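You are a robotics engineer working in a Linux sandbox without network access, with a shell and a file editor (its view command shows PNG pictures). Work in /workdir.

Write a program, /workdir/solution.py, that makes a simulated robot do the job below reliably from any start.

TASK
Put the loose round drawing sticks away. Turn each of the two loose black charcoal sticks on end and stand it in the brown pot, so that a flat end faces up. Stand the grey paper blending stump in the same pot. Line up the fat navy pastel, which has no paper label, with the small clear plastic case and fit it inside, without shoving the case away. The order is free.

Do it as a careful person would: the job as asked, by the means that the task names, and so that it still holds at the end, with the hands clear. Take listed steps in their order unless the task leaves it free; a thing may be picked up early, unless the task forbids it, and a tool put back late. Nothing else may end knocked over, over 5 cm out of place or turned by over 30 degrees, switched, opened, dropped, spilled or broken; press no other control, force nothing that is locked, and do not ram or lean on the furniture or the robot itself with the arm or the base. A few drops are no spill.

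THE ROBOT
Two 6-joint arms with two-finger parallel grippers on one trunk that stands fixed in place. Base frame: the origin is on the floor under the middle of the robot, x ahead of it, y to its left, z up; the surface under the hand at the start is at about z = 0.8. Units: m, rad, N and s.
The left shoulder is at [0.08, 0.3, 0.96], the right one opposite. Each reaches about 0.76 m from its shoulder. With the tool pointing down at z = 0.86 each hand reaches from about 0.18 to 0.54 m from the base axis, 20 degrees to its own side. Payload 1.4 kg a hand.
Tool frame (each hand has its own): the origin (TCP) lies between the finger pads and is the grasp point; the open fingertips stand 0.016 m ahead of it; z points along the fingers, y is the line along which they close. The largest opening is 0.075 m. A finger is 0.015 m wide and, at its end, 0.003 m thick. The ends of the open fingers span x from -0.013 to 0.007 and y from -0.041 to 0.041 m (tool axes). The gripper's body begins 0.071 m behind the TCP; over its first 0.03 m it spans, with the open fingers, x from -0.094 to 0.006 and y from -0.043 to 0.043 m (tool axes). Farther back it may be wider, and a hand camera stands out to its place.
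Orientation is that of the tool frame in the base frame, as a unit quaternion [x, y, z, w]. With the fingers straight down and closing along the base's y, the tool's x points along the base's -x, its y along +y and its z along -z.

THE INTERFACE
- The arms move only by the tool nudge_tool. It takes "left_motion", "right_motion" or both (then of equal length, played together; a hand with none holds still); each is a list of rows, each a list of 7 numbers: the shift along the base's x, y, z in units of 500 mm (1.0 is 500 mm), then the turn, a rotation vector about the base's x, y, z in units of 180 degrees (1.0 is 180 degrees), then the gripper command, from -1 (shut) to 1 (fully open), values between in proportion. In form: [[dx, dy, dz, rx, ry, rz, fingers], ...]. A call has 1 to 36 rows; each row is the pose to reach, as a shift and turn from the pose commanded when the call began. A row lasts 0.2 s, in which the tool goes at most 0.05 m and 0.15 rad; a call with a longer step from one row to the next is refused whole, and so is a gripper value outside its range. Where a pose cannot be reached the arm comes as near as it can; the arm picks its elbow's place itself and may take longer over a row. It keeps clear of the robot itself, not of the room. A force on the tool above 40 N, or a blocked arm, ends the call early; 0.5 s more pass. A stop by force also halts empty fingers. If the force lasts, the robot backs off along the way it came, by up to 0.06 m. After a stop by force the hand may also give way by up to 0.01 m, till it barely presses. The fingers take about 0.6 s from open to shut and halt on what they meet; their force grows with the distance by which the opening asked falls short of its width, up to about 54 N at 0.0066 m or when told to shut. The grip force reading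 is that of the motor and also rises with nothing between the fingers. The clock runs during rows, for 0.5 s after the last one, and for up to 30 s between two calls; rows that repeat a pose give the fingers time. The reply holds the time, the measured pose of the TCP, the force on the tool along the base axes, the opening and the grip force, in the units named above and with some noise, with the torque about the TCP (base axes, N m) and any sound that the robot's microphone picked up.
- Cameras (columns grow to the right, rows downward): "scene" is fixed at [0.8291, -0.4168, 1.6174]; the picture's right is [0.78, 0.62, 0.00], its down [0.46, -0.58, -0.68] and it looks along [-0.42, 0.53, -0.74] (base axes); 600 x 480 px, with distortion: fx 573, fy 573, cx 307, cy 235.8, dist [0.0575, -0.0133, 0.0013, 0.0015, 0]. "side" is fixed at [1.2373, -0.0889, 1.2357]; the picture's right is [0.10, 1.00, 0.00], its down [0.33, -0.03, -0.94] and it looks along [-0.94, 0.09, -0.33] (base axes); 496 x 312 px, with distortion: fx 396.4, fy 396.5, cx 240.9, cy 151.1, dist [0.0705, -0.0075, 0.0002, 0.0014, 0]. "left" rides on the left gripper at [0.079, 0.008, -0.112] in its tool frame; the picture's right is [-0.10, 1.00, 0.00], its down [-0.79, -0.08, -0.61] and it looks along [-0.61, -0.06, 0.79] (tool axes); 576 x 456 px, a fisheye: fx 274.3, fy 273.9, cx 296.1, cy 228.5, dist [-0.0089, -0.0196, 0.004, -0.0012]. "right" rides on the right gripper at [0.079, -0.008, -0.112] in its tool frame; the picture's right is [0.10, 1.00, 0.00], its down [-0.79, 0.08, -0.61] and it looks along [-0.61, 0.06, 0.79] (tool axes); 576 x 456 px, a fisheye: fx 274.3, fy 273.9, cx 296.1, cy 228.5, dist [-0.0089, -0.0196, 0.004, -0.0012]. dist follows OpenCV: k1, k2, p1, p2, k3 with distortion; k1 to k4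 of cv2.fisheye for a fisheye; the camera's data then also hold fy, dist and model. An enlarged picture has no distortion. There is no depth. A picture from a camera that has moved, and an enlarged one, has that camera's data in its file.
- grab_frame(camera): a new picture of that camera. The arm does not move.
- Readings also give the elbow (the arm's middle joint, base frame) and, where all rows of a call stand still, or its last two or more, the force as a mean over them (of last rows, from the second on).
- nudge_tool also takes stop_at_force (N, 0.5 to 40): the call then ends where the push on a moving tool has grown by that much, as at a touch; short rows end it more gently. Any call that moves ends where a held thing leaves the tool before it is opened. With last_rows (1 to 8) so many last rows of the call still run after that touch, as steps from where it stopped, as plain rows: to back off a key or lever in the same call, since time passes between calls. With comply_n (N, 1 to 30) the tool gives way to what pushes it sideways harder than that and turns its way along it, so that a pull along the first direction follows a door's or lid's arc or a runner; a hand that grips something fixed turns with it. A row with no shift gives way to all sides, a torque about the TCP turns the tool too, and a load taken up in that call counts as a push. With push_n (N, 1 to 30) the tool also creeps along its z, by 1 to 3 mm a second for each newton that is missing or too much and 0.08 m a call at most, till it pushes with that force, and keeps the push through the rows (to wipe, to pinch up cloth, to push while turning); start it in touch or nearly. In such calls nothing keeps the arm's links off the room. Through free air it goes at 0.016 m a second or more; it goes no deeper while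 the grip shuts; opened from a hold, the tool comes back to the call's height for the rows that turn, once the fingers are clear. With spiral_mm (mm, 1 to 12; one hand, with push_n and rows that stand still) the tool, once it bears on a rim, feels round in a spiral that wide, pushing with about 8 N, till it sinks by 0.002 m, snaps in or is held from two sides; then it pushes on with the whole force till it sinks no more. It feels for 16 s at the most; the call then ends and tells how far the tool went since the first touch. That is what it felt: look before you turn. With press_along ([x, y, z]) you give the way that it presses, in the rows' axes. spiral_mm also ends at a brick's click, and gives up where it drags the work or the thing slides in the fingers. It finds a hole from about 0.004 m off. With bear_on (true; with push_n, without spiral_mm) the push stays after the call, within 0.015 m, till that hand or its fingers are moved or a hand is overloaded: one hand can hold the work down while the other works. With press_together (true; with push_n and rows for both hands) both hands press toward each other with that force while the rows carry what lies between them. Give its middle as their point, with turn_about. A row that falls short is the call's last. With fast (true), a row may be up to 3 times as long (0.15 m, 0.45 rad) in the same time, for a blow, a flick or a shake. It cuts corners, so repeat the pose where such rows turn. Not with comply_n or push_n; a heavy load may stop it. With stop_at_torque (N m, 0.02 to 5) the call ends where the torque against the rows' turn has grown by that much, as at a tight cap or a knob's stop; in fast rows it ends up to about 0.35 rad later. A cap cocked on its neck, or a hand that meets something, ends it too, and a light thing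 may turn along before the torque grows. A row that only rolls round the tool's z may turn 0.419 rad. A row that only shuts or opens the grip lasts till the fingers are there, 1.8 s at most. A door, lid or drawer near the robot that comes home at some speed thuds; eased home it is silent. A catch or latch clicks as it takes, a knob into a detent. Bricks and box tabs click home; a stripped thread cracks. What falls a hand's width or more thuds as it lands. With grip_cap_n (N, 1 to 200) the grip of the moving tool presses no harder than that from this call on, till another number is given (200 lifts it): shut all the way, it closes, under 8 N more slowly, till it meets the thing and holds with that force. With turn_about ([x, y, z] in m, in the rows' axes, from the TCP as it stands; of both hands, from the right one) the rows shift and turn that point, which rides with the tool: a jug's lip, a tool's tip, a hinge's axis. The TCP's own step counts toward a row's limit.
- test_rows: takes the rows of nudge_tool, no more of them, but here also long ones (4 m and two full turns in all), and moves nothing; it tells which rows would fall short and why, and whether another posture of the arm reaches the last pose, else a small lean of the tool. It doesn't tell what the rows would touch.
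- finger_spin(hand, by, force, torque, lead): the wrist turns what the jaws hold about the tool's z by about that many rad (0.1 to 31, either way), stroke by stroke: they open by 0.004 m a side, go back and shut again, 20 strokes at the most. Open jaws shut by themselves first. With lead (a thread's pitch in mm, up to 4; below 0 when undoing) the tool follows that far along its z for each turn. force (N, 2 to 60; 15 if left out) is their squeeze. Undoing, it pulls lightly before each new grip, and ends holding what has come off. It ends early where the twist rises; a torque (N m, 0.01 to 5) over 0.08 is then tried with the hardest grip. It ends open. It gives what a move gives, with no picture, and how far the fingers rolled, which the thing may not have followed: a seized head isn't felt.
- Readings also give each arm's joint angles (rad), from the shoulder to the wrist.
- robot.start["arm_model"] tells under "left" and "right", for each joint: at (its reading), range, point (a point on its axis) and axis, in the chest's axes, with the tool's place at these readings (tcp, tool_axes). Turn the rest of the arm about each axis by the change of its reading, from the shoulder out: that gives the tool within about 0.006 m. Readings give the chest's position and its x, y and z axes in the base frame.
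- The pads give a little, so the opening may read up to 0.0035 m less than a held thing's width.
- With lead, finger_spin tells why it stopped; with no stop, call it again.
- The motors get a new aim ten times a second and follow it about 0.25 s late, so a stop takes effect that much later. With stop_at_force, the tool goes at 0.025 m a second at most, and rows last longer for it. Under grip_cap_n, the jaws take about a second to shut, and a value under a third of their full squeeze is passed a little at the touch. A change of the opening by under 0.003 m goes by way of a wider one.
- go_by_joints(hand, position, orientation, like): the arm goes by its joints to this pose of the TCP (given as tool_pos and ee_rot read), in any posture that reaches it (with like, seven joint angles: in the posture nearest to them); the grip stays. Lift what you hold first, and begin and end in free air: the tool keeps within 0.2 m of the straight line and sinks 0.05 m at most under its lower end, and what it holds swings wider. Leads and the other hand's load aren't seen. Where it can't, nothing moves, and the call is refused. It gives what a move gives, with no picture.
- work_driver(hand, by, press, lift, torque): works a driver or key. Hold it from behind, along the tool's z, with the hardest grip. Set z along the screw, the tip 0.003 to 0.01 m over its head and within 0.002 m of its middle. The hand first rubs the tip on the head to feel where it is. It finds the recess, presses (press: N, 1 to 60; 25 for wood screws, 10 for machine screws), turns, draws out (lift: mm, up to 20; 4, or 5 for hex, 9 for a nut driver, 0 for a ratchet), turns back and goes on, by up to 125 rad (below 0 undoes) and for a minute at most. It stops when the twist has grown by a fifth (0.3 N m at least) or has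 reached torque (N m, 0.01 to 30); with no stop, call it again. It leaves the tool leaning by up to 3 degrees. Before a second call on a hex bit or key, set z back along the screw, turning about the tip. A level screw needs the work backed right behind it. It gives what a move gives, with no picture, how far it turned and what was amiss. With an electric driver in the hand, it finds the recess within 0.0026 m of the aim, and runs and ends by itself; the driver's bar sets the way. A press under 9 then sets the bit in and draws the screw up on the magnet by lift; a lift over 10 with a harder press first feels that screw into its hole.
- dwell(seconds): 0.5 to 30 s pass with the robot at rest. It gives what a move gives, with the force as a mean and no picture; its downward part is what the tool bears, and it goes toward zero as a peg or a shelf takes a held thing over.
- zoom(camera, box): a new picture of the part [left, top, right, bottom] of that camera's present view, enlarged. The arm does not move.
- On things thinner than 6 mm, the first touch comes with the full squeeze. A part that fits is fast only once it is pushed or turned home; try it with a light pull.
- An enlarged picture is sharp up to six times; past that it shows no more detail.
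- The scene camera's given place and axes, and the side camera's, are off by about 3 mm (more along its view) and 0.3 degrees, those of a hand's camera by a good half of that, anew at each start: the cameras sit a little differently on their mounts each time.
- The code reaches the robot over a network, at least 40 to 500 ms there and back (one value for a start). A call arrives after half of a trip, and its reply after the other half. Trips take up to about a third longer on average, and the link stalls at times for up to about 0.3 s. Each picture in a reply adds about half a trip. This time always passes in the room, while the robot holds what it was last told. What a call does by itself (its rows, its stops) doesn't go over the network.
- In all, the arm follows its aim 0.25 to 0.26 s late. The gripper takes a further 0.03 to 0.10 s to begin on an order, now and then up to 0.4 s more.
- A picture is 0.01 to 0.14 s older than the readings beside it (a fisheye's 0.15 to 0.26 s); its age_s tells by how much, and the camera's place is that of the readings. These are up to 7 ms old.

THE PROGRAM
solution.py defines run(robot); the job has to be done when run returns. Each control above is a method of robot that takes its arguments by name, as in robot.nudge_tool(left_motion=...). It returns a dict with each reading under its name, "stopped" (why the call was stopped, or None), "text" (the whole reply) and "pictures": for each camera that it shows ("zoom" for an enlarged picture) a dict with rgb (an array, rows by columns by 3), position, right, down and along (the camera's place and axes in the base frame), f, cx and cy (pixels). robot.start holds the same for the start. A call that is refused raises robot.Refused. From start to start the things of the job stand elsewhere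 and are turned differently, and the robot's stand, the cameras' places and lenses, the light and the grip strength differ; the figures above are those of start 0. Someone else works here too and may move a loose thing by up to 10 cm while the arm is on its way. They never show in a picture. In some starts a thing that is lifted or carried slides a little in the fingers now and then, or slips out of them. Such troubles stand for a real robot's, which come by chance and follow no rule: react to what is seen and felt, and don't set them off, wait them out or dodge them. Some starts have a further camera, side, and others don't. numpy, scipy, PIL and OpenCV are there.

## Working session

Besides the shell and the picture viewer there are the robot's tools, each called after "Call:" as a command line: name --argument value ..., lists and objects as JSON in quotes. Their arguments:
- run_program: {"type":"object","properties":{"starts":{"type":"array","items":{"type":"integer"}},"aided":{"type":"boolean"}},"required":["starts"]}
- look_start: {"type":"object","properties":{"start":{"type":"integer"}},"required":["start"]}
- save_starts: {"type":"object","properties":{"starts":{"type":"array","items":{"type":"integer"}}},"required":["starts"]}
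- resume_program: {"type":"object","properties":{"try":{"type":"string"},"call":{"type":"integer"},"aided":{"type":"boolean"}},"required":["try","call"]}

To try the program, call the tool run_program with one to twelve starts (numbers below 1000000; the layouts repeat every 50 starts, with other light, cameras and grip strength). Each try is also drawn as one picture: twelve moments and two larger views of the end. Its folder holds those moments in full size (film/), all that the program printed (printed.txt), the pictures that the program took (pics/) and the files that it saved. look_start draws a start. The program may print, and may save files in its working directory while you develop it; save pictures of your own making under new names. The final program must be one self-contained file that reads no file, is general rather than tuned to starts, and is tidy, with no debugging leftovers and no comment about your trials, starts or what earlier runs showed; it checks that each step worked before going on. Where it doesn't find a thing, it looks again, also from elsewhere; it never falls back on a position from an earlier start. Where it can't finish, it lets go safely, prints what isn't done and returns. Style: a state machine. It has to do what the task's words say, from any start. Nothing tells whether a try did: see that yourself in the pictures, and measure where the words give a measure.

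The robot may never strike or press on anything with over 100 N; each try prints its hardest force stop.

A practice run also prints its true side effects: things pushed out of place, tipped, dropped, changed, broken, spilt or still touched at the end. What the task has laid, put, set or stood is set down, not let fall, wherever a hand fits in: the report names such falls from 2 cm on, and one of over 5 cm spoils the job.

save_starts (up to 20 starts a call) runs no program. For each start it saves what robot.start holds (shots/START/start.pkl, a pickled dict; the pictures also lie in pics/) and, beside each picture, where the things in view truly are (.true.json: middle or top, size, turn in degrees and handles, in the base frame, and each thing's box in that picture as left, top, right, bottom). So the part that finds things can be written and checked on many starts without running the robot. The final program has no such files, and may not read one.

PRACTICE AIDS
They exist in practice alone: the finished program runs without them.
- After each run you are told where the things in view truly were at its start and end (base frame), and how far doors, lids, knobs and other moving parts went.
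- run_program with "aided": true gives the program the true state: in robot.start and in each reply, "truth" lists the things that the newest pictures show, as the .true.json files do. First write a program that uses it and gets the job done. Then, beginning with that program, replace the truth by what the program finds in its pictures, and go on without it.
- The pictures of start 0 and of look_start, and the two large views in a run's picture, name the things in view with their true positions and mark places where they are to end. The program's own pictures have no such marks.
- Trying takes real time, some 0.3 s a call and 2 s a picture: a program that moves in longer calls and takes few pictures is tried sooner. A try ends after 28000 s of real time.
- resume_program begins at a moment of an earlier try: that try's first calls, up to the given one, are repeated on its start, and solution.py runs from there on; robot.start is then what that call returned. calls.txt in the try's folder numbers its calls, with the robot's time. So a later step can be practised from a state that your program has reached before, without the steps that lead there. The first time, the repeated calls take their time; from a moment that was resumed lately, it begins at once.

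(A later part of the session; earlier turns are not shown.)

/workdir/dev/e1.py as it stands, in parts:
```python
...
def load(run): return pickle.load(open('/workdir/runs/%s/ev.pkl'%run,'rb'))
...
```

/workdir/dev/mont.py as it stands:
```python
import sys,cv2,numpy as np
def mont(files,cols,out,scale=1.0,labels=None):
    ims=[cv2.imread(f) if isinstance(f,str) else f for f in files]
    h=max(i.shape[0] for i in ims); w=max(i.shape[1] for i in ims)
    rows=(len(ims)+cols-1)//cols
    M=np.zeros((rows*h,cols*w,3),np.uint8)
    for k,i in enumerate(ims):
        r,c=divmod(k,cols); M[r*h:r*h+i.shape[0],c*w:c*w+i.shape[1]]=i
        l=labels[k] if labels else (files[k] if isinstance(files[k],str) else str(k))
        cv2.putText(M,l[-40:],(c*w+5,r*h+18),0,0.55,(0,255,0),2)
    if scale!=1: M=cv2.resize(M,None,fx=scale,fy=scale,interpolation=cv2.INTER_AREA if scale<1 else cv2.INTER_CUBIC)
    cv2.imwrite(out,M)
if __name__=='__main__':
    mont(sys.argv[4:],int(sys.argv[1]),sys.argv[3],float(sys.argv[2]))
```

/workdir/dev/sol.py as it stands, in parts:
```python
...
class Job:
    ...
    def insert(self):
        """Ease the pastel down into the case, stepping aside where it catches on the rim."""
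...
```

Call:
run_program --starts '[0,1,2,3,4,5]' --aided true

```text
start 0: the program ran to its end; ended at 330 s after 138 calls; force stops 0; side effects: none; picture: runs/010_start0/film.png
truly, at the start (base frame, m): charcoal stick middle [0.475, 0.176, 0.805], turned 107.0 degrees; brush water pot middle [0.737, 0.094, 0.842], turned -79.0 degrees; charcoal stick middle [0.398, 0.104, 0.805], turned 85.0 degrees; paper blending stump middle [0.345, 0.214, 0.807], turned 91.0 degrees; fat pastel middle [0.473, 0.034, 0.811], turned 58.0 degrees; clear case top [0.469, -0.121, 0.804], turned -170.0 degrees; square pastel middle [0.56, -0.404, 0.815], turned -90.0 degrees; clear pastel case middle [0.469, -0.121, 0.813], turned -170.0 degrees; green working pastel middle [0.594, 0.277, 0.812], turned -7.0 degrees; blue working pastel middle [0.594, 0.349, 0.812], turned -7.0 degrees; square pastel middle [0.58, -0.404, 0.815], turned -89.0 degrees; yellow working pastel middle [0.606, 0.313, 0.812], turned -1.0 degrees; pastel dish middle [0.6, 0.33, 0.807], turned -94.0 degrees; square pastel middle [0.56, -0.451, 0.815], turned -90.0 degrees; square pastel middle [0.6, -0.403, 0.815], turned -90.0 degrees; red working pastel middle [0.606, 0.385, 0.812], turned -1.0 degrees
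truly, at the end (base frame, m): charcoal stick middle [0.745, 0.104, 0.86], turned 57.0 degrees; brush water pot middle [0.732, 0.099, 0.842], turned -75.0 degrees; charcoal stick middle [0.742, 0.08, 0.863], turned -117.0 degrees; paper blending stump middle [0.722, 0.08, 0.873], turned 80.0 degrees; fat pastel middle [0.47, -0.126, 0.815], turned -167.0 degrees; clear case top [0.47, -0.127, 0.804], turned -167.0 degrees; square pastel middle [0.56, -0.451, 0.815], turned -90.0 degrees; square pastel middle [0.56, -0.498, 0.815], turned -89.0 degrees; square pastel middle [0.56, -0.404, 0.815], turned -90.0 degrees; square pastel middle [0.58, -0.45, 0.815], turned -90.0 degrees; square pastel middle [0.58, -0.498, 0.814], turned -90.0 degrees; square pastel middle [0.58, -0.404, 0.815], turned -89.0 degrees; square pastel middle [0.6, -0.45, 0.815], turned -90.0 degrees; square pastel middle [0.6, -0.403, 0.815], turned -90.0 degrees; square pastel middle [0.62, -0.451, 0.815], turned -90.0 degrees; square pastel middle [0.62, -0.498, 0.815], turned -90.0 degrees
Everything is put away.
ap gr st ap gr st ap ap gr st ap gr al in t=324

start 1: the program ran to its end; ended at 255 s after 118 calls; force stops 0; side effects: water pot tipped; clear case was pushed out of place; water pot was pushed out of place; jumbo navy is still touched; clear case was dropped, not set down; picture: runs/010_start1/film.png
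truly, at the start (base frame, m): charcoal stick middle [0.568, 0.087, 0.805], turned 169.0 degrees; brush water pot middle [0.75, 0.021, 0.842], turned 144.0 degrees; charcoal stick middle [0.537, -0.037, 0.805], turned 128.0 degrees; paper blending stump middle [0.468, 0.15, 0.807], turned 94.0 degrees; fat pastel middle [0.377, 0.007, 0.811], turned 63.0 degrees; clear case top [0.455, -0.234, 0.804], turned 172.0 degrees; clear pastel case middle [0.455, -0.234, 0.813], turned 172.0 degrees; blue working pastel middle [0.694, 0.249, 0.812], turned -7.0 degrees; red working pastel middle [0.706, 0.285, 0.812], turned -1.0 degrees; pastel dish middle [0.7, 0.23, 0.807], turned -94.0 degrees; yellow working pastel middle [0.706, 0.213, 0.812], turned -1.0 degrees; green working pastel middle [0.694, 0.177, 0.812], turned -7.0 degrees; square pastel middle [0.66, -0.504, 0.815], turned -90.0 degrees; square pastel middle [0.68, -0.504, 0.815], turned -89.0 degrees; sanguine pastel pencil middle [0.74, 0.42, 0.804], turned -2.0 degrees; square pastel middle [0.66, -0.551, 0.815], turned -90.0 degrees
truly, at the end (base frame, m): charcoal stick middle [0.568, 0.087, 0.805], turned 169.0 degrees; brush water pot middle [0.692, -0.024, 0.837], turned 116.0 degrees; charcoal stick middle [0.654, -0.037, 0.815], turned -157.0 degrees; paper blending stump middle [0.468, 0.15, 0.807], turned 94.0 degrees; fat pastel middle [0.222, -0.482, 0.934], turned -133.0 degrees; clear case top [0.154, -0.581, 0.004], turned -170.0 degrees
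Not done: a charcoal stick is not seen to stand in the pot; a blending stump is not seen to stand in the pot; the navy pastel is not seen to lie in its case
ap gr st ap gr al in t=255

start 2: the program ran to its end; ended at 350 s after 174 calls; force stops 0; side effects: none; picture: runs/010_start2/film.png
truly, at the start (base frame, m): charcoal stick middle [0.549, 0.082, 0.805], turned 31.0 degrees; brush water pot middle [0.738, 0.137, 0.842], turned 85.0 degrees; charcoal stick middle [0.378, 0.161, 0.805], turned -5.0 degrees; paper blending stump middle [0.485, 0.003, 0.807], turned 175.0 degrees; fat pastel middle [0.32, -0.112, 0.811], turned -29.0 degrees; clear case top [0.478, -0.12, 0.804], turned 89.0 degrees; clear pastel case middle [0.478, -0.12, 0.813], turned 89.0 degrees; blue working pastel middle [0.644, 0.299, 0.812], turned -7.0 degrees; green working pastel middle [0.644, 0.227, 0.812], turned -7.0 degrees; pastel dish middle [0.65, 0.28, 0.807], turned -94.0 degrees; red working pastel middle [0.656, 0.335, 0.812], turned -1.0 degrees; yellow working pastel middle [0.656, 0.263, 0.812], turned -1.0 degrees; square pastel middle [0.61, -0.454, 0.815], turned -90.0 degrees; square pastel middle [0.63, -0.454, 0.815], turned -89.0 degrees; square pastel middle [0.61, -0.501, 0.815], turned -90.0 degrees; square pastel middle [0.65, -0.453, 0.815], turned -90.0 degrees
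truly, at the end (base frame, m): charcoal stick middle [0.74, 0.155, 0.861], turned -49.0 degrees; brush water pot middle [0.738, 0.138, 0.842], turned 87.0 degrees; charcoal stick middle [0.726, 0.123, 0.862], turned -75.0 degrees; paper blending stump middle [0.72, 0.144, 0.87], turned -17.0 degrees; fat pastel middle [0.486, -0.119, 0.815], turned -94.0 degrees; clear case top [0.485, -0.118, 0.804], turned 86.0 degrees; square pastel middle [0.61, -0.454, 0.815], turned -90.0 degrees; square pastel middle [0.61, -0.501, 0.815], turned -90.0 degrees; square pastel middle [0.61, -0.548, 0.815], turned -89.0 degrees; square pastel middle [0.63, -0.454, 0.815], turned -89.0 degrees; square pastel middle [0.63, -0.5, 0.815], turned -90.0 degrees; square pastel middle [0.63, -0.548, 0.814], turned -90.0 degrees; square pastel middle [0.65, -0.453, 0.815], turned -90.0 degrees
STOP 64 stopped in row 9 (left hand): the held thing left the tool; the commanded pose i
Everything is put away.
ap gr st ap gr st ap gr la ap gr la ap gr st ap gr la ap gr al in t=345

start 3: the program ran to its end; ended at 244 s after 125 calls; force stops 0; side effects: none; picture: runs/010_start3/film.png
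truly, at the start (base frame, m): charcoal stick middle [0.502, 0.041, 0.805], turned 122.0 degrees; brush water pot middle [0.744, 0.005, 0.842], turned 67.0 degrees; charcoal stick middle [0.455, 0.162, 0.805], turned -20.0 degrees; paper blending stump middle [0.433, -0.009, 0.807], turned 86.0 degrees; fat pastel middle [0.311, -0.136, 0.811], turned 79.0 degrees; clear case top [0.432, -0.256, 0.804], turned -179.0 degrees; clear pastel case middle [0.432, -0.256, 0.813], turned -179.0 degrees; blue working pastel middle [0.594, 0.249, 0.812], turned -7.0 degrees; red working pastel middle [0.606, 0.285, 0.812], turned -1.0 degrees; pastel dish middle [0.6, 0.23, 0.807], turned -94.0 degrees; yellow working pastel middle [0.606, 0.213, 0.812], turned -1.0 degrees; green working pastel middle [0.594, 0.177, 0.812], turned -7.0 degrees; square pastel middle [0.56, -0.504, 0.815], turned -90.0 degrees; sanguine pastel pencil middle [0.64, 0.42, 0.804], turned -2.0 degrees; square pastel middle [0.58, -0.504, 0.815], turned -89.0 degrees; square pastel middle [0.6, -0.503, 0.815], turned -90.0 degrees
truly, at the end (base frame, m): charcoal stick middle [0.745, 0.022, 0.862], turned -69.0 degrees; brush water pot middle [0.744, 0.005, 0.842], turned 68.0 degrees; charcoal stick middle [0.754, -0.014, 0.865], turned 148.0 degrees; paper blending stump middle [0.725, 0.017, 0.873], turned 145.0 degrees; fat pastel middle [0.432, -0.26, 0.815], turned 1.0 degrees; clear case top [0.433, -0.259, 0.804], turned -179.0 degrees; clear pastel case middle [0.433, -0.259, 0.813], turned -179.0 degrees; square pastel middle [0.56, -0.504, 0.815], turned -90.0 degrees; square pastel middle [0.56, -0.551, 0.815], turned -90.0 degrees; square pastel middle [0.58, -0.504, 0.815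], turned -89.0 degrees; square pastel middle [0.56, -0.598, 0.815], turned -89.0 degrees; square pastel middle [0.58, -0.55, 0.815], turned -90.0 degrees; square pastel middle [0.6, -0.503, 0.815], turned -90.0 degrees; square pastel middle [0.58, -0.598, 0.814], turned -90.0 degrees; square pastel middle [0.56, -0.644, 0.815], turned -90.0 degrees; square pastel middle [0.6, -0.55, 0.815], turned -90.0 degrees
Everything is put away.
ap gr st ap gr st ap gr st re st ap gr al in t=239

start 4: the program ran to its end; ended at 395 s after 180 calls; force stops 0; side effects: none; picture: runs/010_start4/film.png
truly, at the start (base frame, m): charcoal stick middle [0.501, 0.004, 0.805], turned -92.0 degrees; brush water pot middle [0.709, 0.017, 0.842], turned 154.0 degrees; charcoal stick middle [0.368, 0.191, 0.805], turned -161.0 degrees; paper blending stump middle [0.331, 0.088, 0.807], turned 166.0 degrees; fat pastel middle [0.402, -0.021, 0.811], turned -64.0 degrees; clear case top [0.362, -0.195, 0.804], turned 17.0 degrees; clear pastel case middle [0.362, -0.195, 0.813], turned 17.0 degrees; blue working pastel middle [0.594, 0.249, 0.812], turned -7.0 degrees; red working pastel middle [0.606, 0.285, 0.812], turned -1.0 degrees; pastel dish middle [0.6, 0.23, 0.807], turned -94.0 degrees; yellow working pastel middle [0.606, 0.213, 0.812], turned -1.0 degrees; green working pastel middle [0.594, 0.177, 0.812], turned -7.0 degrees; square pastel middle [0.56, -0.504, 0.815], turned -90.0 degrees; sanguine pastel pencil middle [0.64, 0.42, 0.804], turned -2.0 degrees; square pastel middle [0.58, -0.504, 0.815], turned -89.0 degrees; square pastel middle [0.6, -0.503, 0.815], turned -90.0 degrees
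truly, at the end (base frame, m): charcoal stick middle [0.72, 0.032, 0.861], turned -80.0 degrees; brush water pot middle [0.709, 0.018, 0.842], turned 156.0 degrees; charcoal stick middle [0.703, 0.009, 0.859], turned 49.0 degrees; paper blending stump middle [0.703, 0.042, 0.875], turned 124.0 degrees; fat pastel middle [0.361, -0.195, 0.815], turned -163.0 degrees; clear case top [0.365, -0.195, 0.804], turned 17.0 degrees; clear pastel case middle [0.365, -0.195, 0.813], turned 17.0 degrees; square pastel middle [0.56, -0.504, 0.815], turned -90.0 degrees; square pastel middle [0.56, -0.551, 0.815], turned -90.0 degrees; square pastel middle [0.58, -0.504, 0.815], turned -89.0 degrees; square pastel middle [0.56, -0.598, 0.815], turned -89.0 degrees; square pastel middle [0.58, -0.55, 0.815], turned -90.0 degrees; square pastel middle [0.6, -0.503, 0.815], turned -90.0 degrees; square pastel middle [0.58, -0.598, 0.814], turned -90.0 degrees; square pastel middle [0.56, -0.644, 0.815], turned -90.0 degrees; square pastel middle [0.6, -0.55, 0.815], turned -90.0 degrees
Everything is put away.
ap gr st ap gr st re st re st re la ap gr st re st ap gr al in ap gr st t=390

start 5: the program ran to its end; ended at 575 s after 253 calls; force stops 0; side effects: none; picture: runs/010_start5/film.png
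truly, at the start (base frame, m): charcoal stick middle [0.437, 0.13, 0.805], turned 73.0 degrees; brush water pot middle [0.698, 0.048, 0.842], turned 16.0 degrees; charcoal stick middle [0.356, 0.084, 0.805], turned 92.0 degrees; paper blending stump middle [0.264, 0.046, 0.807], turned 135.0 degrees; fat pastel middle [0.26, -0.17, 0.811], turned 100.0 degrees; clear case top [0.385, -0.053, 0.804], turned 54.0 degrees; blue working pastel middle [0.544, 0.299, 0.812], turned -7.0 degrees; pastel dish middle [0.55, 0.28, 0.807], turned -94.0 degrees; red working pastel middle [0.556, 0.335, 0.812], turned -1.0 degrees; yellow working pastel middle [0.556, 0.263, 0.812], turned -1.0 degrees; green working pastel middle [0.544, 0.227, 0.812], turned -7.0 degrees; square pastel middle [0.51, -0.454, 0.815], turned -90.0 degrees; square pastel middle [0.53, -0.454, 0.815], turned -89.0 degrees; square pastel middle [0.55, -0.453, 0.815], turned -90.0 degrees; square pastel middle [0.51, -0.501, 0.815], turned -90.0 degrees; square pastel middle [0.57, -0.453, 0.815], turned -90.0 degrees
truly, at the end (base frame, m): charcoal stick middle [0.7, 0.034, 0.861], turned 103.0 degrees; brush water pot middle [0.698, 0.048, 0.842], turned 16.0 degrees; charcoal stick middle [0.717, 0.055, 0.864], turned 45.0 degrees; paper blending stump middle [0.264, 0.046, 0.807], turned 135.0 degrees; fat pastel middle [0.26, -0.17, 0.811], turned 100.0 degrees; clear case top [0.385, -0.053, 0.804], turned 54.0 degrees; square pastel middle [0.51, -0.454, 0.815], turned -90.0 degrees; square pastel middle [0.51, -0.501, 0.815], turned -90.0 degrees; square pastel middle [0.51, -0.548, 0.815], turned -89.0 degrees; square pastel middle [0.53, -0.454, 0.815], turned -89.0 degrees; square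 pastel middle [0.53, -0.5, 0.815], turned -90.0 degrees; square pastel middle [0.51, -0.594, 0.815], turned -90.0 degrees; square pastel middle [0.53, -0.548, 0.814], turned -90.0 degrees; square pastel middle [0.55, -0.453, 0.815], turned -90.0 degrees; square pastel middle [0.55, -0.5, 0.815], turned -90.0 degrees; square pastel middle [0.53, -0.595, 0.814], turned -90.0 degrees
Not done: a blending stump is not seen to stand in the pot; the navy pastel is not seen to lie in its case
ap gr st ap gr st ap gr ap gr ap gr ap gr ap gr ap gr ap gr ap gr ap gr ap gr ap gr ap gr ap gr ap gr ap gr ap gr ap gr ap gr t=569
```

```bash
cd /workdir; cut -c1-210 runs/010_start1/log.txt; echo; grep -v -E "spot|edge|CHOOSE" runs/010_start5/log.txt | sed -n '48,72p' | cut -c1-200
```

```text
SURVEY #0 t=0
  swing #1 l True to 220,470,950 miss -0.4,0.0,-1.5 gap41.4
  swing #2 r True to 220,-470,950 miss -0.9,-0.1,-1.3 gap37.5
  spot po po 748,22,842 y0 s0.82
  spot ch ch 566,87,805 y169 s0.89 | ch 535,-36,805 y128 s0.86
  spot bl bl 467,151,807 y93 s0.77
  spot na na 376,9,812 y64 s0.69
  spot cl cl 453,-232,814 y172 s0.84
  edge 0.348 stood 0 boxed False things 6
CHOOSE #7 t=9
  plan ch 535,-36,805 y128 s0.86 right b18 r9 cost 2.4 
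APPROACH #7 t=9
  swing #9 r True to 502,2,863 miss -0.6,-2.1,-8.3 gap34.4
  near #10 ch 537,-44,796 y126 s0.96 d 2.2,-7.6,-9.0  T[ch 537,-37,805 y128 t0 f800]
GRIP #10 t=27
  touch #12 True misread -0.0 miss 1.5,-2.2,-1.8
  near #13 ch 539,-45,798 y126 s0.96 d 1.7,-0.8,-7.4  T[ch 537,-37,805 y128 t0 f800]
  fingers #14 0 gap 9.0 at 505,-2,818  =>  T[ch 540,-36,806 y130 t16 f799] T[po 750,21,842 y144 t0]
STAND #15 t=36
  held #16 46.9,0.0,32.0 -> 45.0,-1.5,33.0 b19->21 s0.78  true-in-tool 40,-5,29 wt1  T[ch 537,-41,843 y130 t19 f836]
  swing #17 r True to 643,-10,1026 miss -0.8,-2.3,0.0 gap9.0
  held #18 45.0,-1.5,33.0 -> 45.6,-0.3,35.7 b21->23 s0.74  true-in-tool 42,3,28 wt81  T[ch 649,-9,975 y85 t81 f913]
  pot #18 po 758,23,828 y0 s0.62 d 11,2,-14 tilt [ 0.  -1.1]  T[po 750,21,842 y144 t0]
  settle #20 r True to 717,13,1000 miss -0.1,0.1,-2.7 gap9.0
  held #21 45.6,-0.3,35.7 -> 45.8,0.0,35.8 b23->23 s0.79  true-in-tool 40,2,27 wt77  T[ch 734,17,958 y166 t97 f897]
  go #22 miss 0.4,-0.6,4.6  T[ch 737,17,917 y159 t94 f855] T[po 750,21,842 y144 t0]
  go #23 miss 0.0,-0.8,-1.7  T[ch 740,17,891 y153 t93 f829] T[po 750,21,842 y144 t0]
  go #24 miss -1.6,-2.2,-8.9  T[ch 745,18,866 y146 t91 f804] T[po 750,21,842 y144 t0]
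  go #25 miss -1.4,-0.6,-5.5  T[ch 746,18,866 y144 t91 f804] T[po 750,21,842 y144 t0]
  go #26 miss -1.4,-0.8,-5.5  T[ch 747,19,866 y141 t90 f804] T[po 750,21,842 y144 t0]
  fingers #27 34 gap 34.2 at 735,18,910  T[ch 747,19,866 y141 t90 f804] T[po 750,21,842 y144 t0] =>  T[ch 740,22,865 y144 t92 f804] T[po 750,21,842 y144 t0]
  go #28 miss -0.1,4.6,31.8  T[ch 656,-41,816 y-159 t18 f804] T[po 692,-22,837 y116 t80]
SURVEY #28 t=60
  swing #29 r True to 220,-470,950 miss 0.9,1.8,-7.3 gap37.0
  spot po 
  spot ch ch 566,87,805 y169 s0.89
  spot bl bl 467,151,807 y93 s0.77
  spot na na 376,8,812 y64 s0.69
  spot cl cl 453,-232,814 y172 s0.84
  swing #45 l True to 330,250,970 miss 0.0,-1.6,0.7 gap37.0
  swing #47 l True to 330,80,970 miss 0.7,0.8,-3.6 gap37.0
  swing #49 l True to 460,120,970 miss -0.4,0.8,2.9 gap37.0
  swing #51 l True to 220,470,950 miss -1.3,-0.2,0.2 gap37.0
  swing #52 r True to 330,-250,970 miss 0.5,0.2,-1.1 gap37.0
  swing #54 r True to 330,-80,970 miss 0.7,-0.2,-3.2 gap37.0
  swing #56 r True to 460,-120,970 miss 0.8,-1.2,0.5 gap37.0
  swing #58 r True to 220,-470,950 miss -2.6,0.4,4.1 gap37.0
  edge 0.348 stood 1 boxed False things 4
CHOOSE #58 t=116
  plan na 376,8,812 y64 s0.69 right b0 r0 cost 1.1 
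APPROACH #58 t=116
  swing #60 r True to 377,8,869 miss 0.1,-0.7,-6.1 gap75.0
  near #61 na 374,-1,804 y62 s0.82 d -1.7,-9.4,-7.4  T[na 377,7,811 y63 t0]
GRIP #61 t=129
  settle #63 r True to 376,-2,817 miss -0.7,-0.4,-0.3 gap75.0
  near #64 na 378,-1,806 y59 s0.72 d 3.8,0.3,2.0  T[na 377,7,811 y63 t0]
  settle #67 r True to 379,-1,819 miss -0.6,-1.0,-0.9 gap75.0
  near #68 na 377,0,806 y60 s0.72 d -1.0,1.1,-0.1  T[na 377,7,811 y63 t0]
  fingers #69 0 gap 51.0 at 379,-3,817  =>  T[na 377,7,811 y62 t0] T[cl 455,-234,813 y172 t0]
ALIGN #70 t=146
  swing #71 r True to 452,-237,876 miss -1.4,-3.0,-8.3 gap51.0
  held #72 -2.9,0.0,13.5 -> -2.1,-0.8,9.3 b0->0 s0.73  true-in-tool -4,-2,4 wt1  T[na 456,-230,881 y-4 t10]
  near #72 cl 451,-234,807 y168 s0.67 d -2.4,-1.5,-6.1  T[cl 455,-234,813 y172 t0]
  GAUGE -4.0,-3.7,66.4 true -0,-4,66 ct0
  settle #75 r True to 449,-237,847 miss 0.9,-0.1,2.0 gap51.0
  held #76 -2.1,-0.8,9.3 -> -1.8,-0.6,8.9 b0->0 s0.72  true-in-tool -3,-1,4 wt0  T[na 450,-233,842 y-9 t10]
  near #76 cl 453,-233,807 y168 s0.62 d 1.9,0.7,-0.4  T[cl 455,-234,813 y172 t0]
  GAUGE 2.9,1.5,27.8 true 5,-0,27 ct0
  settle #77 r True to 451,-236,841 miss 0.2,0.1,-1.1 gap50.7
  held #78 -1.8,-0.6,8.9 -> -1.9,-0.6,10.0 b0->0 s0.72  true-in-tool -3,-1,4 wt0  T[na 453,-233,838 y-11 t13]
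  near #78 cl 453,-233,807 y168 s0.64 d 0.3,0.1,0.5  T[cl 455,-234,813 y172 t0]
  GAUGE 0.4,0.0,22.5 true 2,-1,23 ct0
INSERT #78 t=160
  go #79 miss -0.8,0.3,-5.1  T[na 454,-233,830 y-11 t13] T[cl 455,-232,813 y172 t0]
  held #80 -1.9,-0.6,10.0 -> -2.1,-0.6,9.8 b0->0 s0.73  true-in-tool -3,-1,4 wt0  T[na 454,-233,830 y-11 t13]
  near #80 cl 453,-231,807 y167 s0.63 d 0.7,2.2,-0.2  T[cl 455,-232,813 y172 t0]
  GAUGE -0.6,2.2,14.5 true 1,1,15 ct0
  go #81 miss -0.7,0.8,-0.9  T[na 455,-233,829 y-11 t13] T[cl 455,-232,813 y171 t0]
  held #82 -2.1,-0.6,9.8 -> -1.6,-0.6,9.0 b0->0 s0.72  true-in-tool -2,-1,4 wt0  T[na 455,-233,829 y-11 t13]
  near #82 cl 453,-229,808 y167 s0.63 d -0.2,1.4,0.3  T[cl 455,-232,813 y171 t0]
  GAUGE -2.1,2.6,14.9 true -0,1,14 ct0
  go #83 miss -0.8,1.0,-0.5  T[na 457,-232,829 y-11 t13] T[cl 455,-230,813 y171 t0]
  held #84 -1.6,-0.6,9.0 -> -1.7,-0.9,9.6 b0->0 s0.72  true-in-tool -1,-2,4 wt0  T[na 457,-232,829 y-11 t13]
  near #84 cl 454,-227,807 y167 s0.63 d 0.4,1.8,-0.2  T[cl 455,-230,813 y171 t0]
  GAUGE -3.4,2.4,14.1 true -2,2,14 ct0
  go #85 miss 0.8,0.6,-0.7  T[na 457,-230,829 y-11 t13] T[cl 456,-228,814 y171 t0]
  held #86 -1.7,-0.9,9.6 -> -3.0,-0.8,11.1 b0->0 s0.72  true-in-tool -2,-2,4 wt0  T[na 457,-230,829 y-11 t13]
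  near #86 cl 454,-225,807 y167 s0.67 d 0.1,2.0,0.1  T[cl 456,-228,814 y171 t0]
  GAUGE -3.0,1.2,12.3 true -1,2,13 ct0
  go #87 miss -0.2,0.0,-8.8  T[na 457,-230,829 y-11 t13] T[cl 456,-228,813 y171 t0]
  fingers #88 63 gap 62.7 at 457,-231,824  T[na 457,-230,829 y-11 t13] T[cl 456,-228,813 y171 t0] =>  T[na 458,-222,815 y-11 t28] T[cl 454,-223,813 y169 t0]
  go #89 miss 8.6,1.0,21.1  T[na 449,-223,853 y-11 t29] T[cl 445,-224,852 y169 t2]
  near #90 na 462,-184,808 y163 s0.66 d 8.3,41.8,1.0  T[na 449,-223,853 y-11 t29]
  near #90 cl 457,-205,819 y164 s0.50 d 3.4,20.3,12.0  T[cl 445,-224,852 y169 t2]
SURVEY #90 t=178
  swing #91 r True to 220,-470,950 miss -4.7,-2.0,-7.7 gap51.2
  spot po 
  spot ch ch 566,87,805 y169 s0.89
  spot bl bl 467,150,807 y94 s0.81
  spot na 
  spot cl 
  swing #105 l True to 330,250,970 miss 1.2,-0.6,1.6 gap37.0
  swing #107 l True to 330,80,970 miss 0.2,0.2,-4.9 gap37.0
  swing #109 l True to 460,120,970 miss 0.7,0.2,1.6 gap37.0
  swing #111 l True to 220,470,950 miss -1.8,0.6,3.2 gap37.0
  swing #112 r True to 330,-250,970 miss 1.8,1.9,-0.3 gap51.2
  swing #114 r True to 330,-80,970 miss 0.0,-1.0,-5.2 gap51.2
  swing #116 r True to 460,-120,970 miss 0.7,-0.8,0.8 gap51.2
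  swing #118 r True to 220,-470,950 miss -1.5,0.8,2.7 gap50.7
  edge 0.348 stood 1 boxed False things 2
CHOOSE #118 t=255
FINISH #118 t=255

  go #50 miss -3.9,-0.6,14.1  T[ch 700,34,861 y103 t118 f803] T[po 698,48,842 y16 t0]
SURVEY #50 t=102
  swing #51 l True to 220,470,950 miss 5.1,-1.0,-4.5 gap37.2
  gained True
  plan bl 259,45,807 y134 s0.85 right b18 r0 cost 0.2 
APPROACH #55 t=108
  swing #56 r True to 227,77,862 miss 1.2,-2.7,-5.4 gap37.5
  near #57 bl 251,53,808 y133 s0.97 d -7.5,8.6,1.5  T[bl 264,46,807 y135 t0 f800]
GRIP #57 t=120
  touch #60 False misread 33.2 miss -3.5,6.8,-21.1
SURVEY #60 t=124
  swing #62 r True to 220,-470,950 miss 0.7,-3.1,-9.2 gap37.5
  plan bl 259,45,807 y134 s0.85 right b18 r0 cost 0.2 
APPROACH #66 t=133
  swing #67 r True to 227,77,862 miss 0.6,0.4,-5.3 gap37.5
  near #68 bl 251,53,808 y133 s0.97 d -7.8,7.8,1.0  T[bl 264,46,807 y135 t0 f800]
GRIP #68 t=145
  touch #71 False misread 33.6 miss -2.3,4.5,-21.2
SURVEY #71 t=150
  swing #73 r True to 220,-470,950 miss 0.3,-0.5,-8.6 gap37.5
  plan bl 259,45,807 y134 s0.85 right b18 r0 cost 0.2 
APPROACH #77 t=158
  swing #78 r True to 227,77,862 miss 1.0,-2.3,-4.9 gap37.5
  near #79 bl 251,53,807 y133 s0.97 d -7.6,8.1,0.5  T[bl 264,46,807 y135 t0 f800]
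GRIP #79 t=171
```

View /workdir/runs/010_start1/film.png

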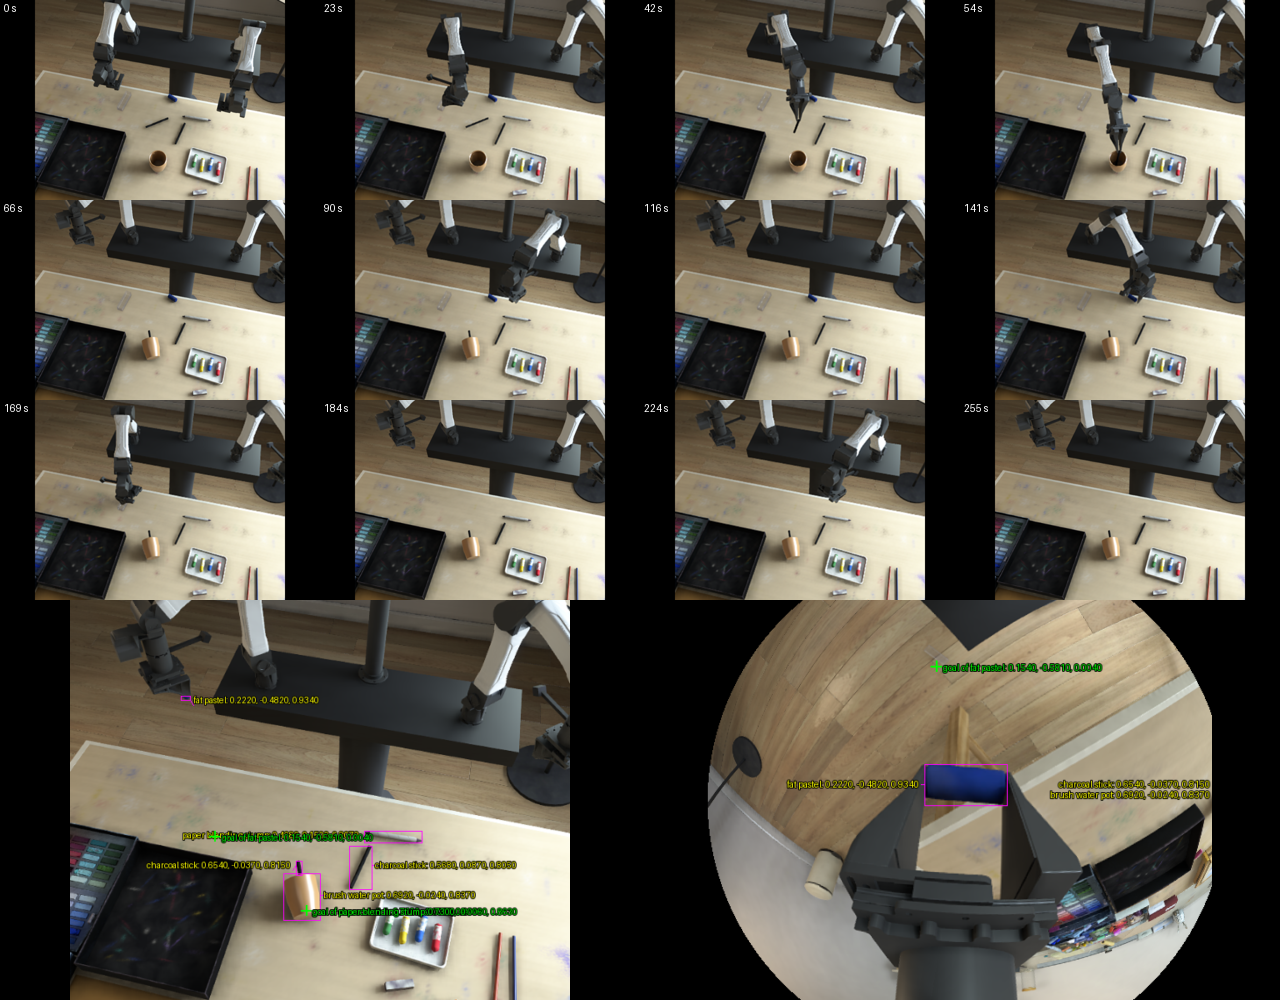

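```bash
cd /workdir; sed -n '78,86p' runs/010_start5/calls.txt | cut -c1-330; echo; for s in 0 2 3 4; do echo == $s; grep -E "GAUGE|STOPPED|pot #|RELOC|LAY|plan|fingers|None" runs/010_start$s/log.txt | sed -E 's/T\[(po|cl) [^]]*\] =>/=>/' | cut -c1-175; done
```

```text
78 171.1 s nudge_tool
79 171.2 s grab_frame
80 173.1 s nudge_tool
81 173.9 s nudge_tool
82 175.3 s nudge_tool
83 176.7 s nudge_tool
84 184.1 s nudge_tool
85 184.2 s grab_frame
86 185.0 s zoom

== 0
  plan ch 479,175,805 y107 s0.94 left b22 r0 cost 0.0 
  fingers #14 0 gap 9.1 at 454,220,816  =>  T[ch 467,171,805 y107 t86 f800] T[po 737,94,842 y-79 t0]
  pot #18 po 731,96,822 y0 s0.57 d -9,2,-20 tilt [ 6.7 -0.3]  T[po 737,94,842 y-79 t0]
  fingers #27 34 gap 34.1 at 740,98,904  T[ch 740,92,866 y84 t96 f804] =>  T[ch 741,98,866 y85 t101 f804] T[po 737,94,842 y-79 t0]
  plan ch 402,104,805 y85 s0.93 left b22 r0 cost 0.0 
  fingers #42 0 gap 9.1 at 396,154,816  =>  T[ch 391,101,806 y86 t179 f800] T[po 736,102,842 y-65 t0]
  pot #46 po 729,107,823 y0 s0.58 d -10,6,-19 tilt [ 4.5 -0.3]  T[po 736,102,842 y-65 t0]
  fingers #55 34 gap 34.1 at 738,102,903  T[ch 741,104,866 y-101 t90 f804] =>  T[ch 740,97,865 y-100 t91 f804] T[po 736,102,842 y-65 t0]
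  plan bl 350,213,807 y91 s0.74 left b22 r0 cost 0.0 
  plan bl 383,276,807 y91 s0.50 left b22 r0 cost 0.0 
  fingers #71 0 gap 13.2 at 376,230,817  =>  T[bl 371,262,807 y91 t154 f798] T[po 732,100,842 y-73 t0]
  pot #75 po 727,107,823 y0 s0.49 d -8,7,-19 tilt [ 5.3 -1.1]  T[po 732,100,842 y-73 t0]
  fingers #81 38 gap 38.2 at 741,102,906  T[bl 733,100,878 y147 t94 f805] =>  T[bl 733,100,876 y147 t94 f803] T[po 732,100,842 y-73 t0]
  plan na 477,34,812 y60 s0.72 right b10 r3 cost 0.7 
  fingers #94 0 gap 50.9 at 471,37,820  =>  T[na 474,32,812 y59 t8] T[cl 469,-121,813 y-170 t0]
  GAUGE -0.1,3.9,55.9 true 1,3,55 ct0
  GAUGE 0.8,1.2,32.7 true 1,-1,30 ct0
  GAUGE -0.6,-1.8,21.1 true -1,-3,20 ct0
  GAUGE 0.6,-1.5,22.3 true 1,-2,21 ct0
  GAUGE 0.2,0.7,24.6 true 1,-1,23 ct0
  GAUGE -0.4,2.5,23.8 true -0,-1,21 ct0
  GAUGE 5.7,7.8,27.1 true 2,-1,15 ct0
  GAUGE 0.6,-1.7,17.9 true 0,-3,17 ct0
  GAUGE -1.6,-1.9,19.1 true -1,-4,18 ct0
  GAUGE 4.7,4.8,25.7 true 1,-2,16 ct0
  GAUGE -0.5,-0.2,14.4 true -0,-2,14 ct1
  fingers #132 63 gap 62.9 at 471,-127,837  T[na 471,-130,829 y-167 t28] =>  T[na 470,-126,815 y-167 t101] T[cl 471,-127,813 y-167 t0]
== 2
  plan ch 547,91,805 y31 s0.92 left b18 r-3 cost 0.8 
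  fingers #13 0 gap 9.1 at 509,52,818  =>  T[ch 548,83,805 y31 t2 f800] T[po 738,137,842 y85 t0]
  pot #17 po 744,138,859 y0 s0.69 d 5,-8,16 tilt [-2.9  0. ]  T[po 738,137,842 y85 t0]
  fingers #27 34 gap 34.0 at 734,145,926  T[ch 747,139,866 y-106 t90 f804] =>  T[ch 749,145,866 y-105 t90 f804] T[po 738,137,842 y85 t0]
  plan ch 374,171,805 y174 s0.92 left b14 r3 cost 1.5 
  fingers #38 0 gap 9.1 at 430,157,817  =>  T[ch 378,166,807 y-6 t46 f798] T[po 738,138,842 y87 t0]
  pot #42 po 744,138,859 y0 s0.67 d 5,-9,16 tilt [-2.7  0. ]  T[po 738,138,842 y87 t0]
  fingers #50 34 gap 34.0 at 730,135,938  T[ch 742,139,872 y-68 t92 f809] =>  T[ch 745,155,861 y-63 t105 f803] T[po 738,138,842 y87 t0]
  plan bl 483,12,807 y175 s0.83 left b-5 r12 cost 7.8 via bl 461,30,807 y45 s0.00
  fingers #62 0 gap 13.0 at 488,-0,819  =>  T[bl 485,6,807 y175 t11 f799] T[po 738,138,842 y87 t0]
LAY #63 t=137
   STOPPED stopped in row 9 (left hand): the held thing left the tool; the commanded pose is now the measured one
  plan bl 476,15,807 y164 s0.86 right b0 r-15 cost 7.4 via bl 411,-30,807 y-105 s0.00
  fingers #78 0 gap 13.1 at 478,10,819  =>  T[bl 477,2,807 y164 t9 f799] T[po 738,138,842 y87 t0]
LAY #79 t=171
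  fingers #85 38 gap 38.1 at 416,-28,815  T[bl 418,-42,807 y-105 t2 f800] =>  T[bl 418,-42,807 y-105 t2 f800] T[po 738,138,842 y87 t0]
  plan bl 416,-33,807 y75 s0.93 left b22 r0 cost 0.0 
  fingers #98 0 gap 13.3 at 439,-10,817  =>  T[bl 430,-49,807 y-105 t14 f798] T[po 738,138,842 y87 t0]
  pot #102 po 743,139,859 y0 s0.62 d 4,-8,16 tilt [-3.2  0. ]  T[po 738,138,842 y87 t0]
  fingers #111 38 gap 38.2 at 732,140,943  T[bl 745,140,883 y-86 t90 f811] =>  T[bl 745,140,876 y-62 t92 f804] T[po 738,138,842 y87 t0]
  plan na 316,-103,812 y153 s0.85 right b10 r0 cost 8.8 via na 361,-90,812 y90 s0.00
  fingers #125 0 gap 51.0 at 313,-100,814  =>  T[na 320,-112,811 y-29 t0] T[cl 478,-120,813 y89 t0]
LAY #126 t=266
  fingers #130 75 gap 74.5 at 363,-98,818  T[na 369,-98,813 y-90 t4] =>  T[na 369,-98,811 y-90 t1] T[cl 478,-120,813 y89 t0]
  plan na 366,-89,812 y91 s0.82 right b0 r0 cost 0.0 
  fingers #146 0 gap 51.7 at 366,-91,820  =>  T[na 368,-101,811 y-91 t3] T[cl 478,-120,813 y89 t0]
  GAUGE 2.0,11.0,65.4 true 7,5,63 ct0
  GAUGE 2.5,-2.7,28.8 true 5,-7,27 ct0
  GAUGE -0.9,1.7,19.6 true 1,-3,17 ct0
  GAUGE -0.0,0.7,22.8 true 2,-4,21 ct0
  GAUGE -0.4,-0.3,21.4 true 2,-4,19 ct0
  GAUGE 0.3,-2.1,21.0 true 2,-4,21 ct0
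  GAUGE -0.7,2.6,13.0 true 2,0,13 ct2
  fingers #166 63 gap 63.4 at 480,-112,831  T[na 481,-118,827 y-93 t14] =>  T[na 487,-119,815 y-94 t29] T[cl 486,-117,813 y86 t0]
== 3
  plan ch 500,46,805 y122 s0.84 right b14 r-15 cost 2.9 
  fingers #15 0 gap 9.0 at 527,5,819  =>  T[ch 506,44,805 y121 t36 f798] T[po 744,5,842 y67 t0]
  pot #19 po 750,13,856 y-0 s0.64 d 8,3,14 tilt [-0.3 -0.3]  T[po 744,5,842 y67 t0]
  fingers #27 34 gap 34.0 at 733,10,927  T[ch 748,8,866 y-78 t94 f804] =>  T[ch 747,15,866 y-78 t98 f804] T[po 744,5,842 y67 t0]
  plan ch 452,167,805 y160 s0.80 right b14 r18 cost 3.9 
  fingers #43 0 gap 9.0 at 404,191,820  =>  T[ch 458,170,805 y-18 t36 f798] T[po 744,5,842 y68 t0]
  pot #47 po 750,10,856 y-0 s0.61 d 8,1,14 tilt [-1.3 -0.8]  T[po 744,5,842 y68 t0]
  fingers #53 34 gap 34.0 at 737,-2,930  T[ch 746,5,866 y141 t94 f804] =>  T[ch 749,0,865 y133 t98 f804] T[po 744,5,842 y68 t0]
  plan bl 431,-3,807 y85 s0.96 left b18 r0 cost 0.6 
  fingers #67 0 gap 13.2 at 428,38,816  =>  T[bl 424,-9,807 y86 t19 f798] T[po 744,5,842 y68 t0]
  pot #71 None d  tilt   T[po 744,5,842 y68 t0]
RELOCATE #71 t=142
  pot #77 po 747,9,833 y0 s0.48 d 6,-1,-10 tilt [ 2.4 -2.4]  T[po 744,5,842 y68 t0]
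  fingers #84 38 gap 38.2 at 738,12,920  T[bl 743,6,877 y135 t92 f804] =>  T[bl 729,21,873 y133 t104 f801] T[po 744,5,842 y68 t0]
  plan na 310,-129,812 y80 s0.93 right b0 r0 cost 0.0 
  fingers #100 0 gap 51.0 at 308,-134,822  =>  T[na 309,-138,811 y79 t7] T[cl 432,-256,813 y-179 t0]
  GAUGE -3.4,14.0,61.0 true -2,12,61 ct0
  GAUGE 1.3,-1.1,29.2 true 2,-2,29 ct0
  GAUGE 0.5,-1.5,23.7 true 1,-2,24 ct0
  GAUGE -0.9,-0.2,22.5 true -0,-1,23 ct0
  GAUGE 0.5,0.8,11.2 true 1,-1,10 ct0
  fingers #117 63 gap 63.0 at 434,-255,833  T[na 435,-257,822 y2 t16] =>  T[na 435,-259,815 y-1 t5] T[cl 433,-258,813 y-179 t0]
== 4
  plan ch 500,7,805 y88 s0.94 left b22 r3 cost 0.1 
  fingers #13 0 gap 9.0 at 503,46,818  =>  T[ch 503,4,805 y-91 t34 f798] T[po 709,17,842 y154 t0]
  pot #17 po 716,8,854 y0 s0.68 d 8,-10,12 tilt [-1.3  0.5]  T[po 709,17,842 y154 t0]
  fingers #26 34 gap 33.9 at 711,15,924  T[ch 721,13,866 y-142 t84 f804] =>  T[ch 730,21,864 y-142 t74 f803] T[po 709,17,842 y154 t0]
  plan ch 368,193,805 y18 s0.95 left b18 r3 cost 0.4 
  fingers #39 0 gap 9.0 at 414,207,817  =>  T[ch 367,193,805 y-162 t34 f798] T[po 709,18,842 y156 t0]
  pot #43 po 714,10,856 y0 s0.69 d 6,-9,13 tilt [-1.6  1.3]  T[po 709,18,842 y156 t0]
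RELOCATE #50 t=109
  pot #55 po 715,10,854 y0 s0.67 d 8,-9,12 tilt [-1.1  0.8]  T[po 709,18,842 y156 t0]
RELOCATE #60 t=133
  pot #65 po 715,10,855 y0 s0.67 d 6,-10,12 tilt [0.  0.8]  T[po 709,18,842 y156 t0]
RELOCATE #71 t=159
LAY #71 t=159
  fingers #75 34 gap 33.9 at 416,210,819  T[ch 369,195,805 y-162 t34 f798] =>  T[ch 369,195,805 y-162 t34 f798] T[po 709,18,842 y156 t0]
  plan ch 368,197,805 y18 s0.94 left b18 r3 cost 0.4 
  fingers #90 0 gap 9.0 at 415,211,817  =>  T[ch 367,198,806 y-162 t122 f799] T[po 709,18,842 y156 t0]
  pot #94 po 715,10,855 y0 s0.69 d 7,-9,12 tilt [-1.1  0.5]  T[po 709,18,842 y156 t0]
RELOCATE #101 t=222
  pot #106 po 715,10,854 y0 s0.67 d 7,-10,12 tilt [-1.3  0.8]  T[po 709,18,842 y156 t0]
  fingers #114 34 gap 33.9 at 705,12,934  T[ch 719,18,872 y91 t98 f810] =>  T[ch 717,12,865 y87 t104 f804] T[po 709,18,842 y156 t0]
  plan na 402,-18,812 y117 s0.84 right b0 r0 cost 0.0 
  fingers #125 0 gap 50.8 at 399,-16,823  =>  T[na 400,-19,811 y-64 t2] T[cl 362,-195,813 y17 t0]
  GAUGE 3.6,9.6,63.3 true 3,7,62 ct0
  GAUGE 1.6,-1.4,30.6 true 1,-3,30 ct0
  GAUGE 0.3,-0.3,22.9 true 0,-3,22 ct0
  GAUGE 0.4,0.1,16.3 true 0,-2,15 ct0
  GAUGE 0.3,0.8,16.8 true 1,-1,15 ct0
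  GAUGE 0.6,0.4,16.0 true 0,-2,15 ct1
  GAUGE -1.7,0.4,15.9 true -2,-2,14 ct0
  GAUGE -1.9,0.1,16.3 true -2,-3,15 ct0
  fingers #146 63 gap 62.9 at 362,-196,840  T[na 364,-199,830 y-163 t11] =>  T[na 362,-195,815 y-163 t76] T[cl 365,-195,813 y17 t0]
  plan bl 332,91,807 y166 s0.76 right b18 r0 cost 0.2 
  fingers #162 0 gap 13.3 at 287,103,817  =>  T[bl 331,88,807 y166 t2 f800] T[po 709,18,842 y156 t0]
  pot #166 po 711,19,848 y0 s0.65 d 3,-1,6 tilt [-0.8  0.3]  T[po 709,18,842 y156 t0]
  fingers #175 38 gap 38.3 at 707,17,927  T[bl 714,22,876 y-12 t89 f804] =>  T[bl 714,26,876 y29 t88 f804] T[po 709,18,842 y156 t0]
```

```bash
cd /workdir; cat > /tmp/t1.py <<'E'
import sys; sys.path.insert(0,'/workdir/dev')
from e1 import *
for run in ('010_start1','010_start0'):
  for e in load(run):
    if e['tag']=='held': print(e['pic']['n'],np.round((e['eye']-e['tool'][:3,3])@e['tool'][:3,:3]*1e3,1),e['pic'].get('age_s'),end=' | ')
print(e.keys(), [k for k in load(run)[0]['pic']])
E
python3 /tmp/t1.py
```

```text
16 [  78.1   -8.2 -112.2] 0.189 | 18 [  78.6   -7.  -112.3] 0.209 | 21 [  79.2   -6.9 -111.9] 0.197 | 72 [  78.    -7.7 -112.1] 0.2 | 76 [  77.9   -7.8 -112.3] 0.217 | 78 [  78.1   -7.7 -112. ] 0.191 | 80 [  78.1   -7.6 -112.2] 0.205 | 82 [  78.    -7.9 -111.9] 0.217 | 84 [  78.4   -7.9 -112.3] 0.209 | 86 [  78.    -7.7 -112. ] 0.201 | 16 [  79.9    8.  -112.7] 0.204 | 18 [  78.7    6.8 -112. ] 0.201 | 21 [  78.9    6.6 -112.7] 0.216 | 44 [  80.     7.8 -112.2] 0.208 | 46 [  78.9    6.7 -112.8] 0.21 | 49 [  78.7    6.5 -112.2] 0.209 | 73 [  79.     7.8 -113. ] 0.224 | 75 [  78.7    7.  -112. ] 0.211 | 77 [  78.9    6.9 -112.5] 0.215 | 98 [  79.3   -8.4 -111.9] 0.256 | 102 [  78.9   -8.4 -112.1] 0.247 | 106 [  78.9   -9.1 -111.8] 0.255 | 110 [  79.7   -9.  -111.1] 0.236 |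 114 [  78.7   -8.3 -112.3] 0.243 | 118 [  78.2   -8.1 -112.2] 0.225 | 123 [  80.2   -8.7 -112.6] 0.247 | 125 [  78.9   -8.7 -112.5] 0.254 | 127 [  79.    -8.4 -112.4] 0.241 | 129 [  79.5   -8.8 -112. ] 0.256 | 131 [  79.4   -8.6 -111.9] 0.242 | dict_keys(['tag', 'pic', 'eye', 'nan', 'things', 'truth', 'at']) ['position', 'right', 'down', 'along', 'f', 'cx', 'cy', 'fy', 'dist', 'model', 'age_s', 'rgb', 'n']
```

```bash
cd /workdir; sed -n '26,34p;50,64p' runs/010_start4/log.txt | cut -c1-170; python3 dev/e1.py 010_start4 43 45 >/dev/null 2>&1 || python3 dev/e1.py 010_start4 43; grep -E "held #4[0-9]" runs/010_start4/log.txt | cut -c1-20; cp /tmp/e.png /tmp/a.png; python3 dev/e1.py 010_start3 71 77; cp /tmp/e.png /tmp/b.png; python3 dev/e1.py 010_start0 123 129; python3 -c "
import cv2,numpy as np
ims=[cv2.imread('/tmp/%s.png'%n) for n in 'abe']
ims=[cv2.resize(i,(1700,int(i.shape[0]*1700/i.shape[1]))) for i in ims]
cv2.imwrite('/tmp/e.png',np.vstack([ims[0][:380],ims[1][:380],ims[2][120:480]]))"
```

```text
  go #21 miss 0.5,-0.3,-9.0  T[ch 714,18,936 y-106 t87 f873] T[po 709,17,842 y154 t0]
  go #22 miss -0.4,1.7,3.5  T[ch 716,15,890 y-132 t84 f828] T[po 709,17,842 y154 t0]
  go #23 miss -0.5,-0.1,-5.9  T[ch 718,14,867 y-145 t83 f805] T[po 709,17,842 y154 t0]
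  go #24 miss -0.3,-0.1,-5.0  T[ch 718,14,866 y-146 t83 f804] T[po 709,17,842 y154 t0]
  go #25 miss -2.2,1.1,-5.7  T[ch 721,13,866 y-142 t84 f804] T[po 709,17,842 y154 t0]
  fingers #26 34 gap 33.9 at 711,15,924  T[ch 721,13,866 y-142 t84 f804] T[po 709,17,842 y154 t0] =>  T[ch 730,21,864 y-142 t74 f803] T[po 709,17,842 y154 t0]
  go #27 miss 1.6,3.4,24.4  T[ch 729,27,864 y-129 t75 f803] T[po 709,18,842 y156 t0]
SURVEY #27 t=60
  swing #28 l True to 220,470,950 miss -1.0,-2.3,-7.3 gap38.0
  fingers #39 0 gap 9.0 at 414,207,817  =>  T[ch 367,193,805 y-162 t34 f798] T[po 709,18,842 y156 t0]
STAND #40 t=87
  held #41 47.1,0.0,28.6 -> 46.5,0.3,33.7 b18->23 s0.80  true-in-tool 43,1,29 wt4  T[ch 363,191,851 y-162 t35 f843]
  swing #42 l True to 612,45,1027 miss -0.6,2.3,-6.7 gap9.0
  held #43 46.5,0.3,33.7 -> 46.9,0.3,33.2 b23->22 s0.71  true-in-tool 56,6,34 wt76  T[ch 614,56,969 y134 t80 f908]
  pot #43 po 714,10,856 y0 s0.69 d 6,-9,13 tilt [-1.6  1.3]  T[po 709,18,842 y156 t0]
  settle #46 l True to 693,9,1030 miss -0.1,-0.1,9.0 gap9.0
  held #47 46.9,0.3,33.2 -> 47.8,0.3,33.1 b22->22 s0.67  true-in-tool 60,2,34 wt83  T[ch 707,15,953 y92 t91 f891]
  go #48 miss 0.8,0.0,-9.0  T[ch 710,16,938 y92 t91 f876] T[po 709,18,842 y156 t0]
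  go #49 miss -0.1,-0.3,-15.7  T[ch 713,17,914 y93 t91 f851] T[po 709,18,842 y156 t0]
  go #50 miss -5.6,-2.1,20.0  T[ch 624,54,971 y135 t79 f910] T[po 709,18,842 y156 t0]
RELOCATE #50 t=109
  swing #51 l True to 416,209,872 miss 4.4,0.9,-13.7 gap9.0
  spot po po 708,19,842 y0 s0.88
STAND #52 t=114
  held #41 47.1,0.0,
  held #43 46.5,0.3,
  held #47 46.9,0.3,
```

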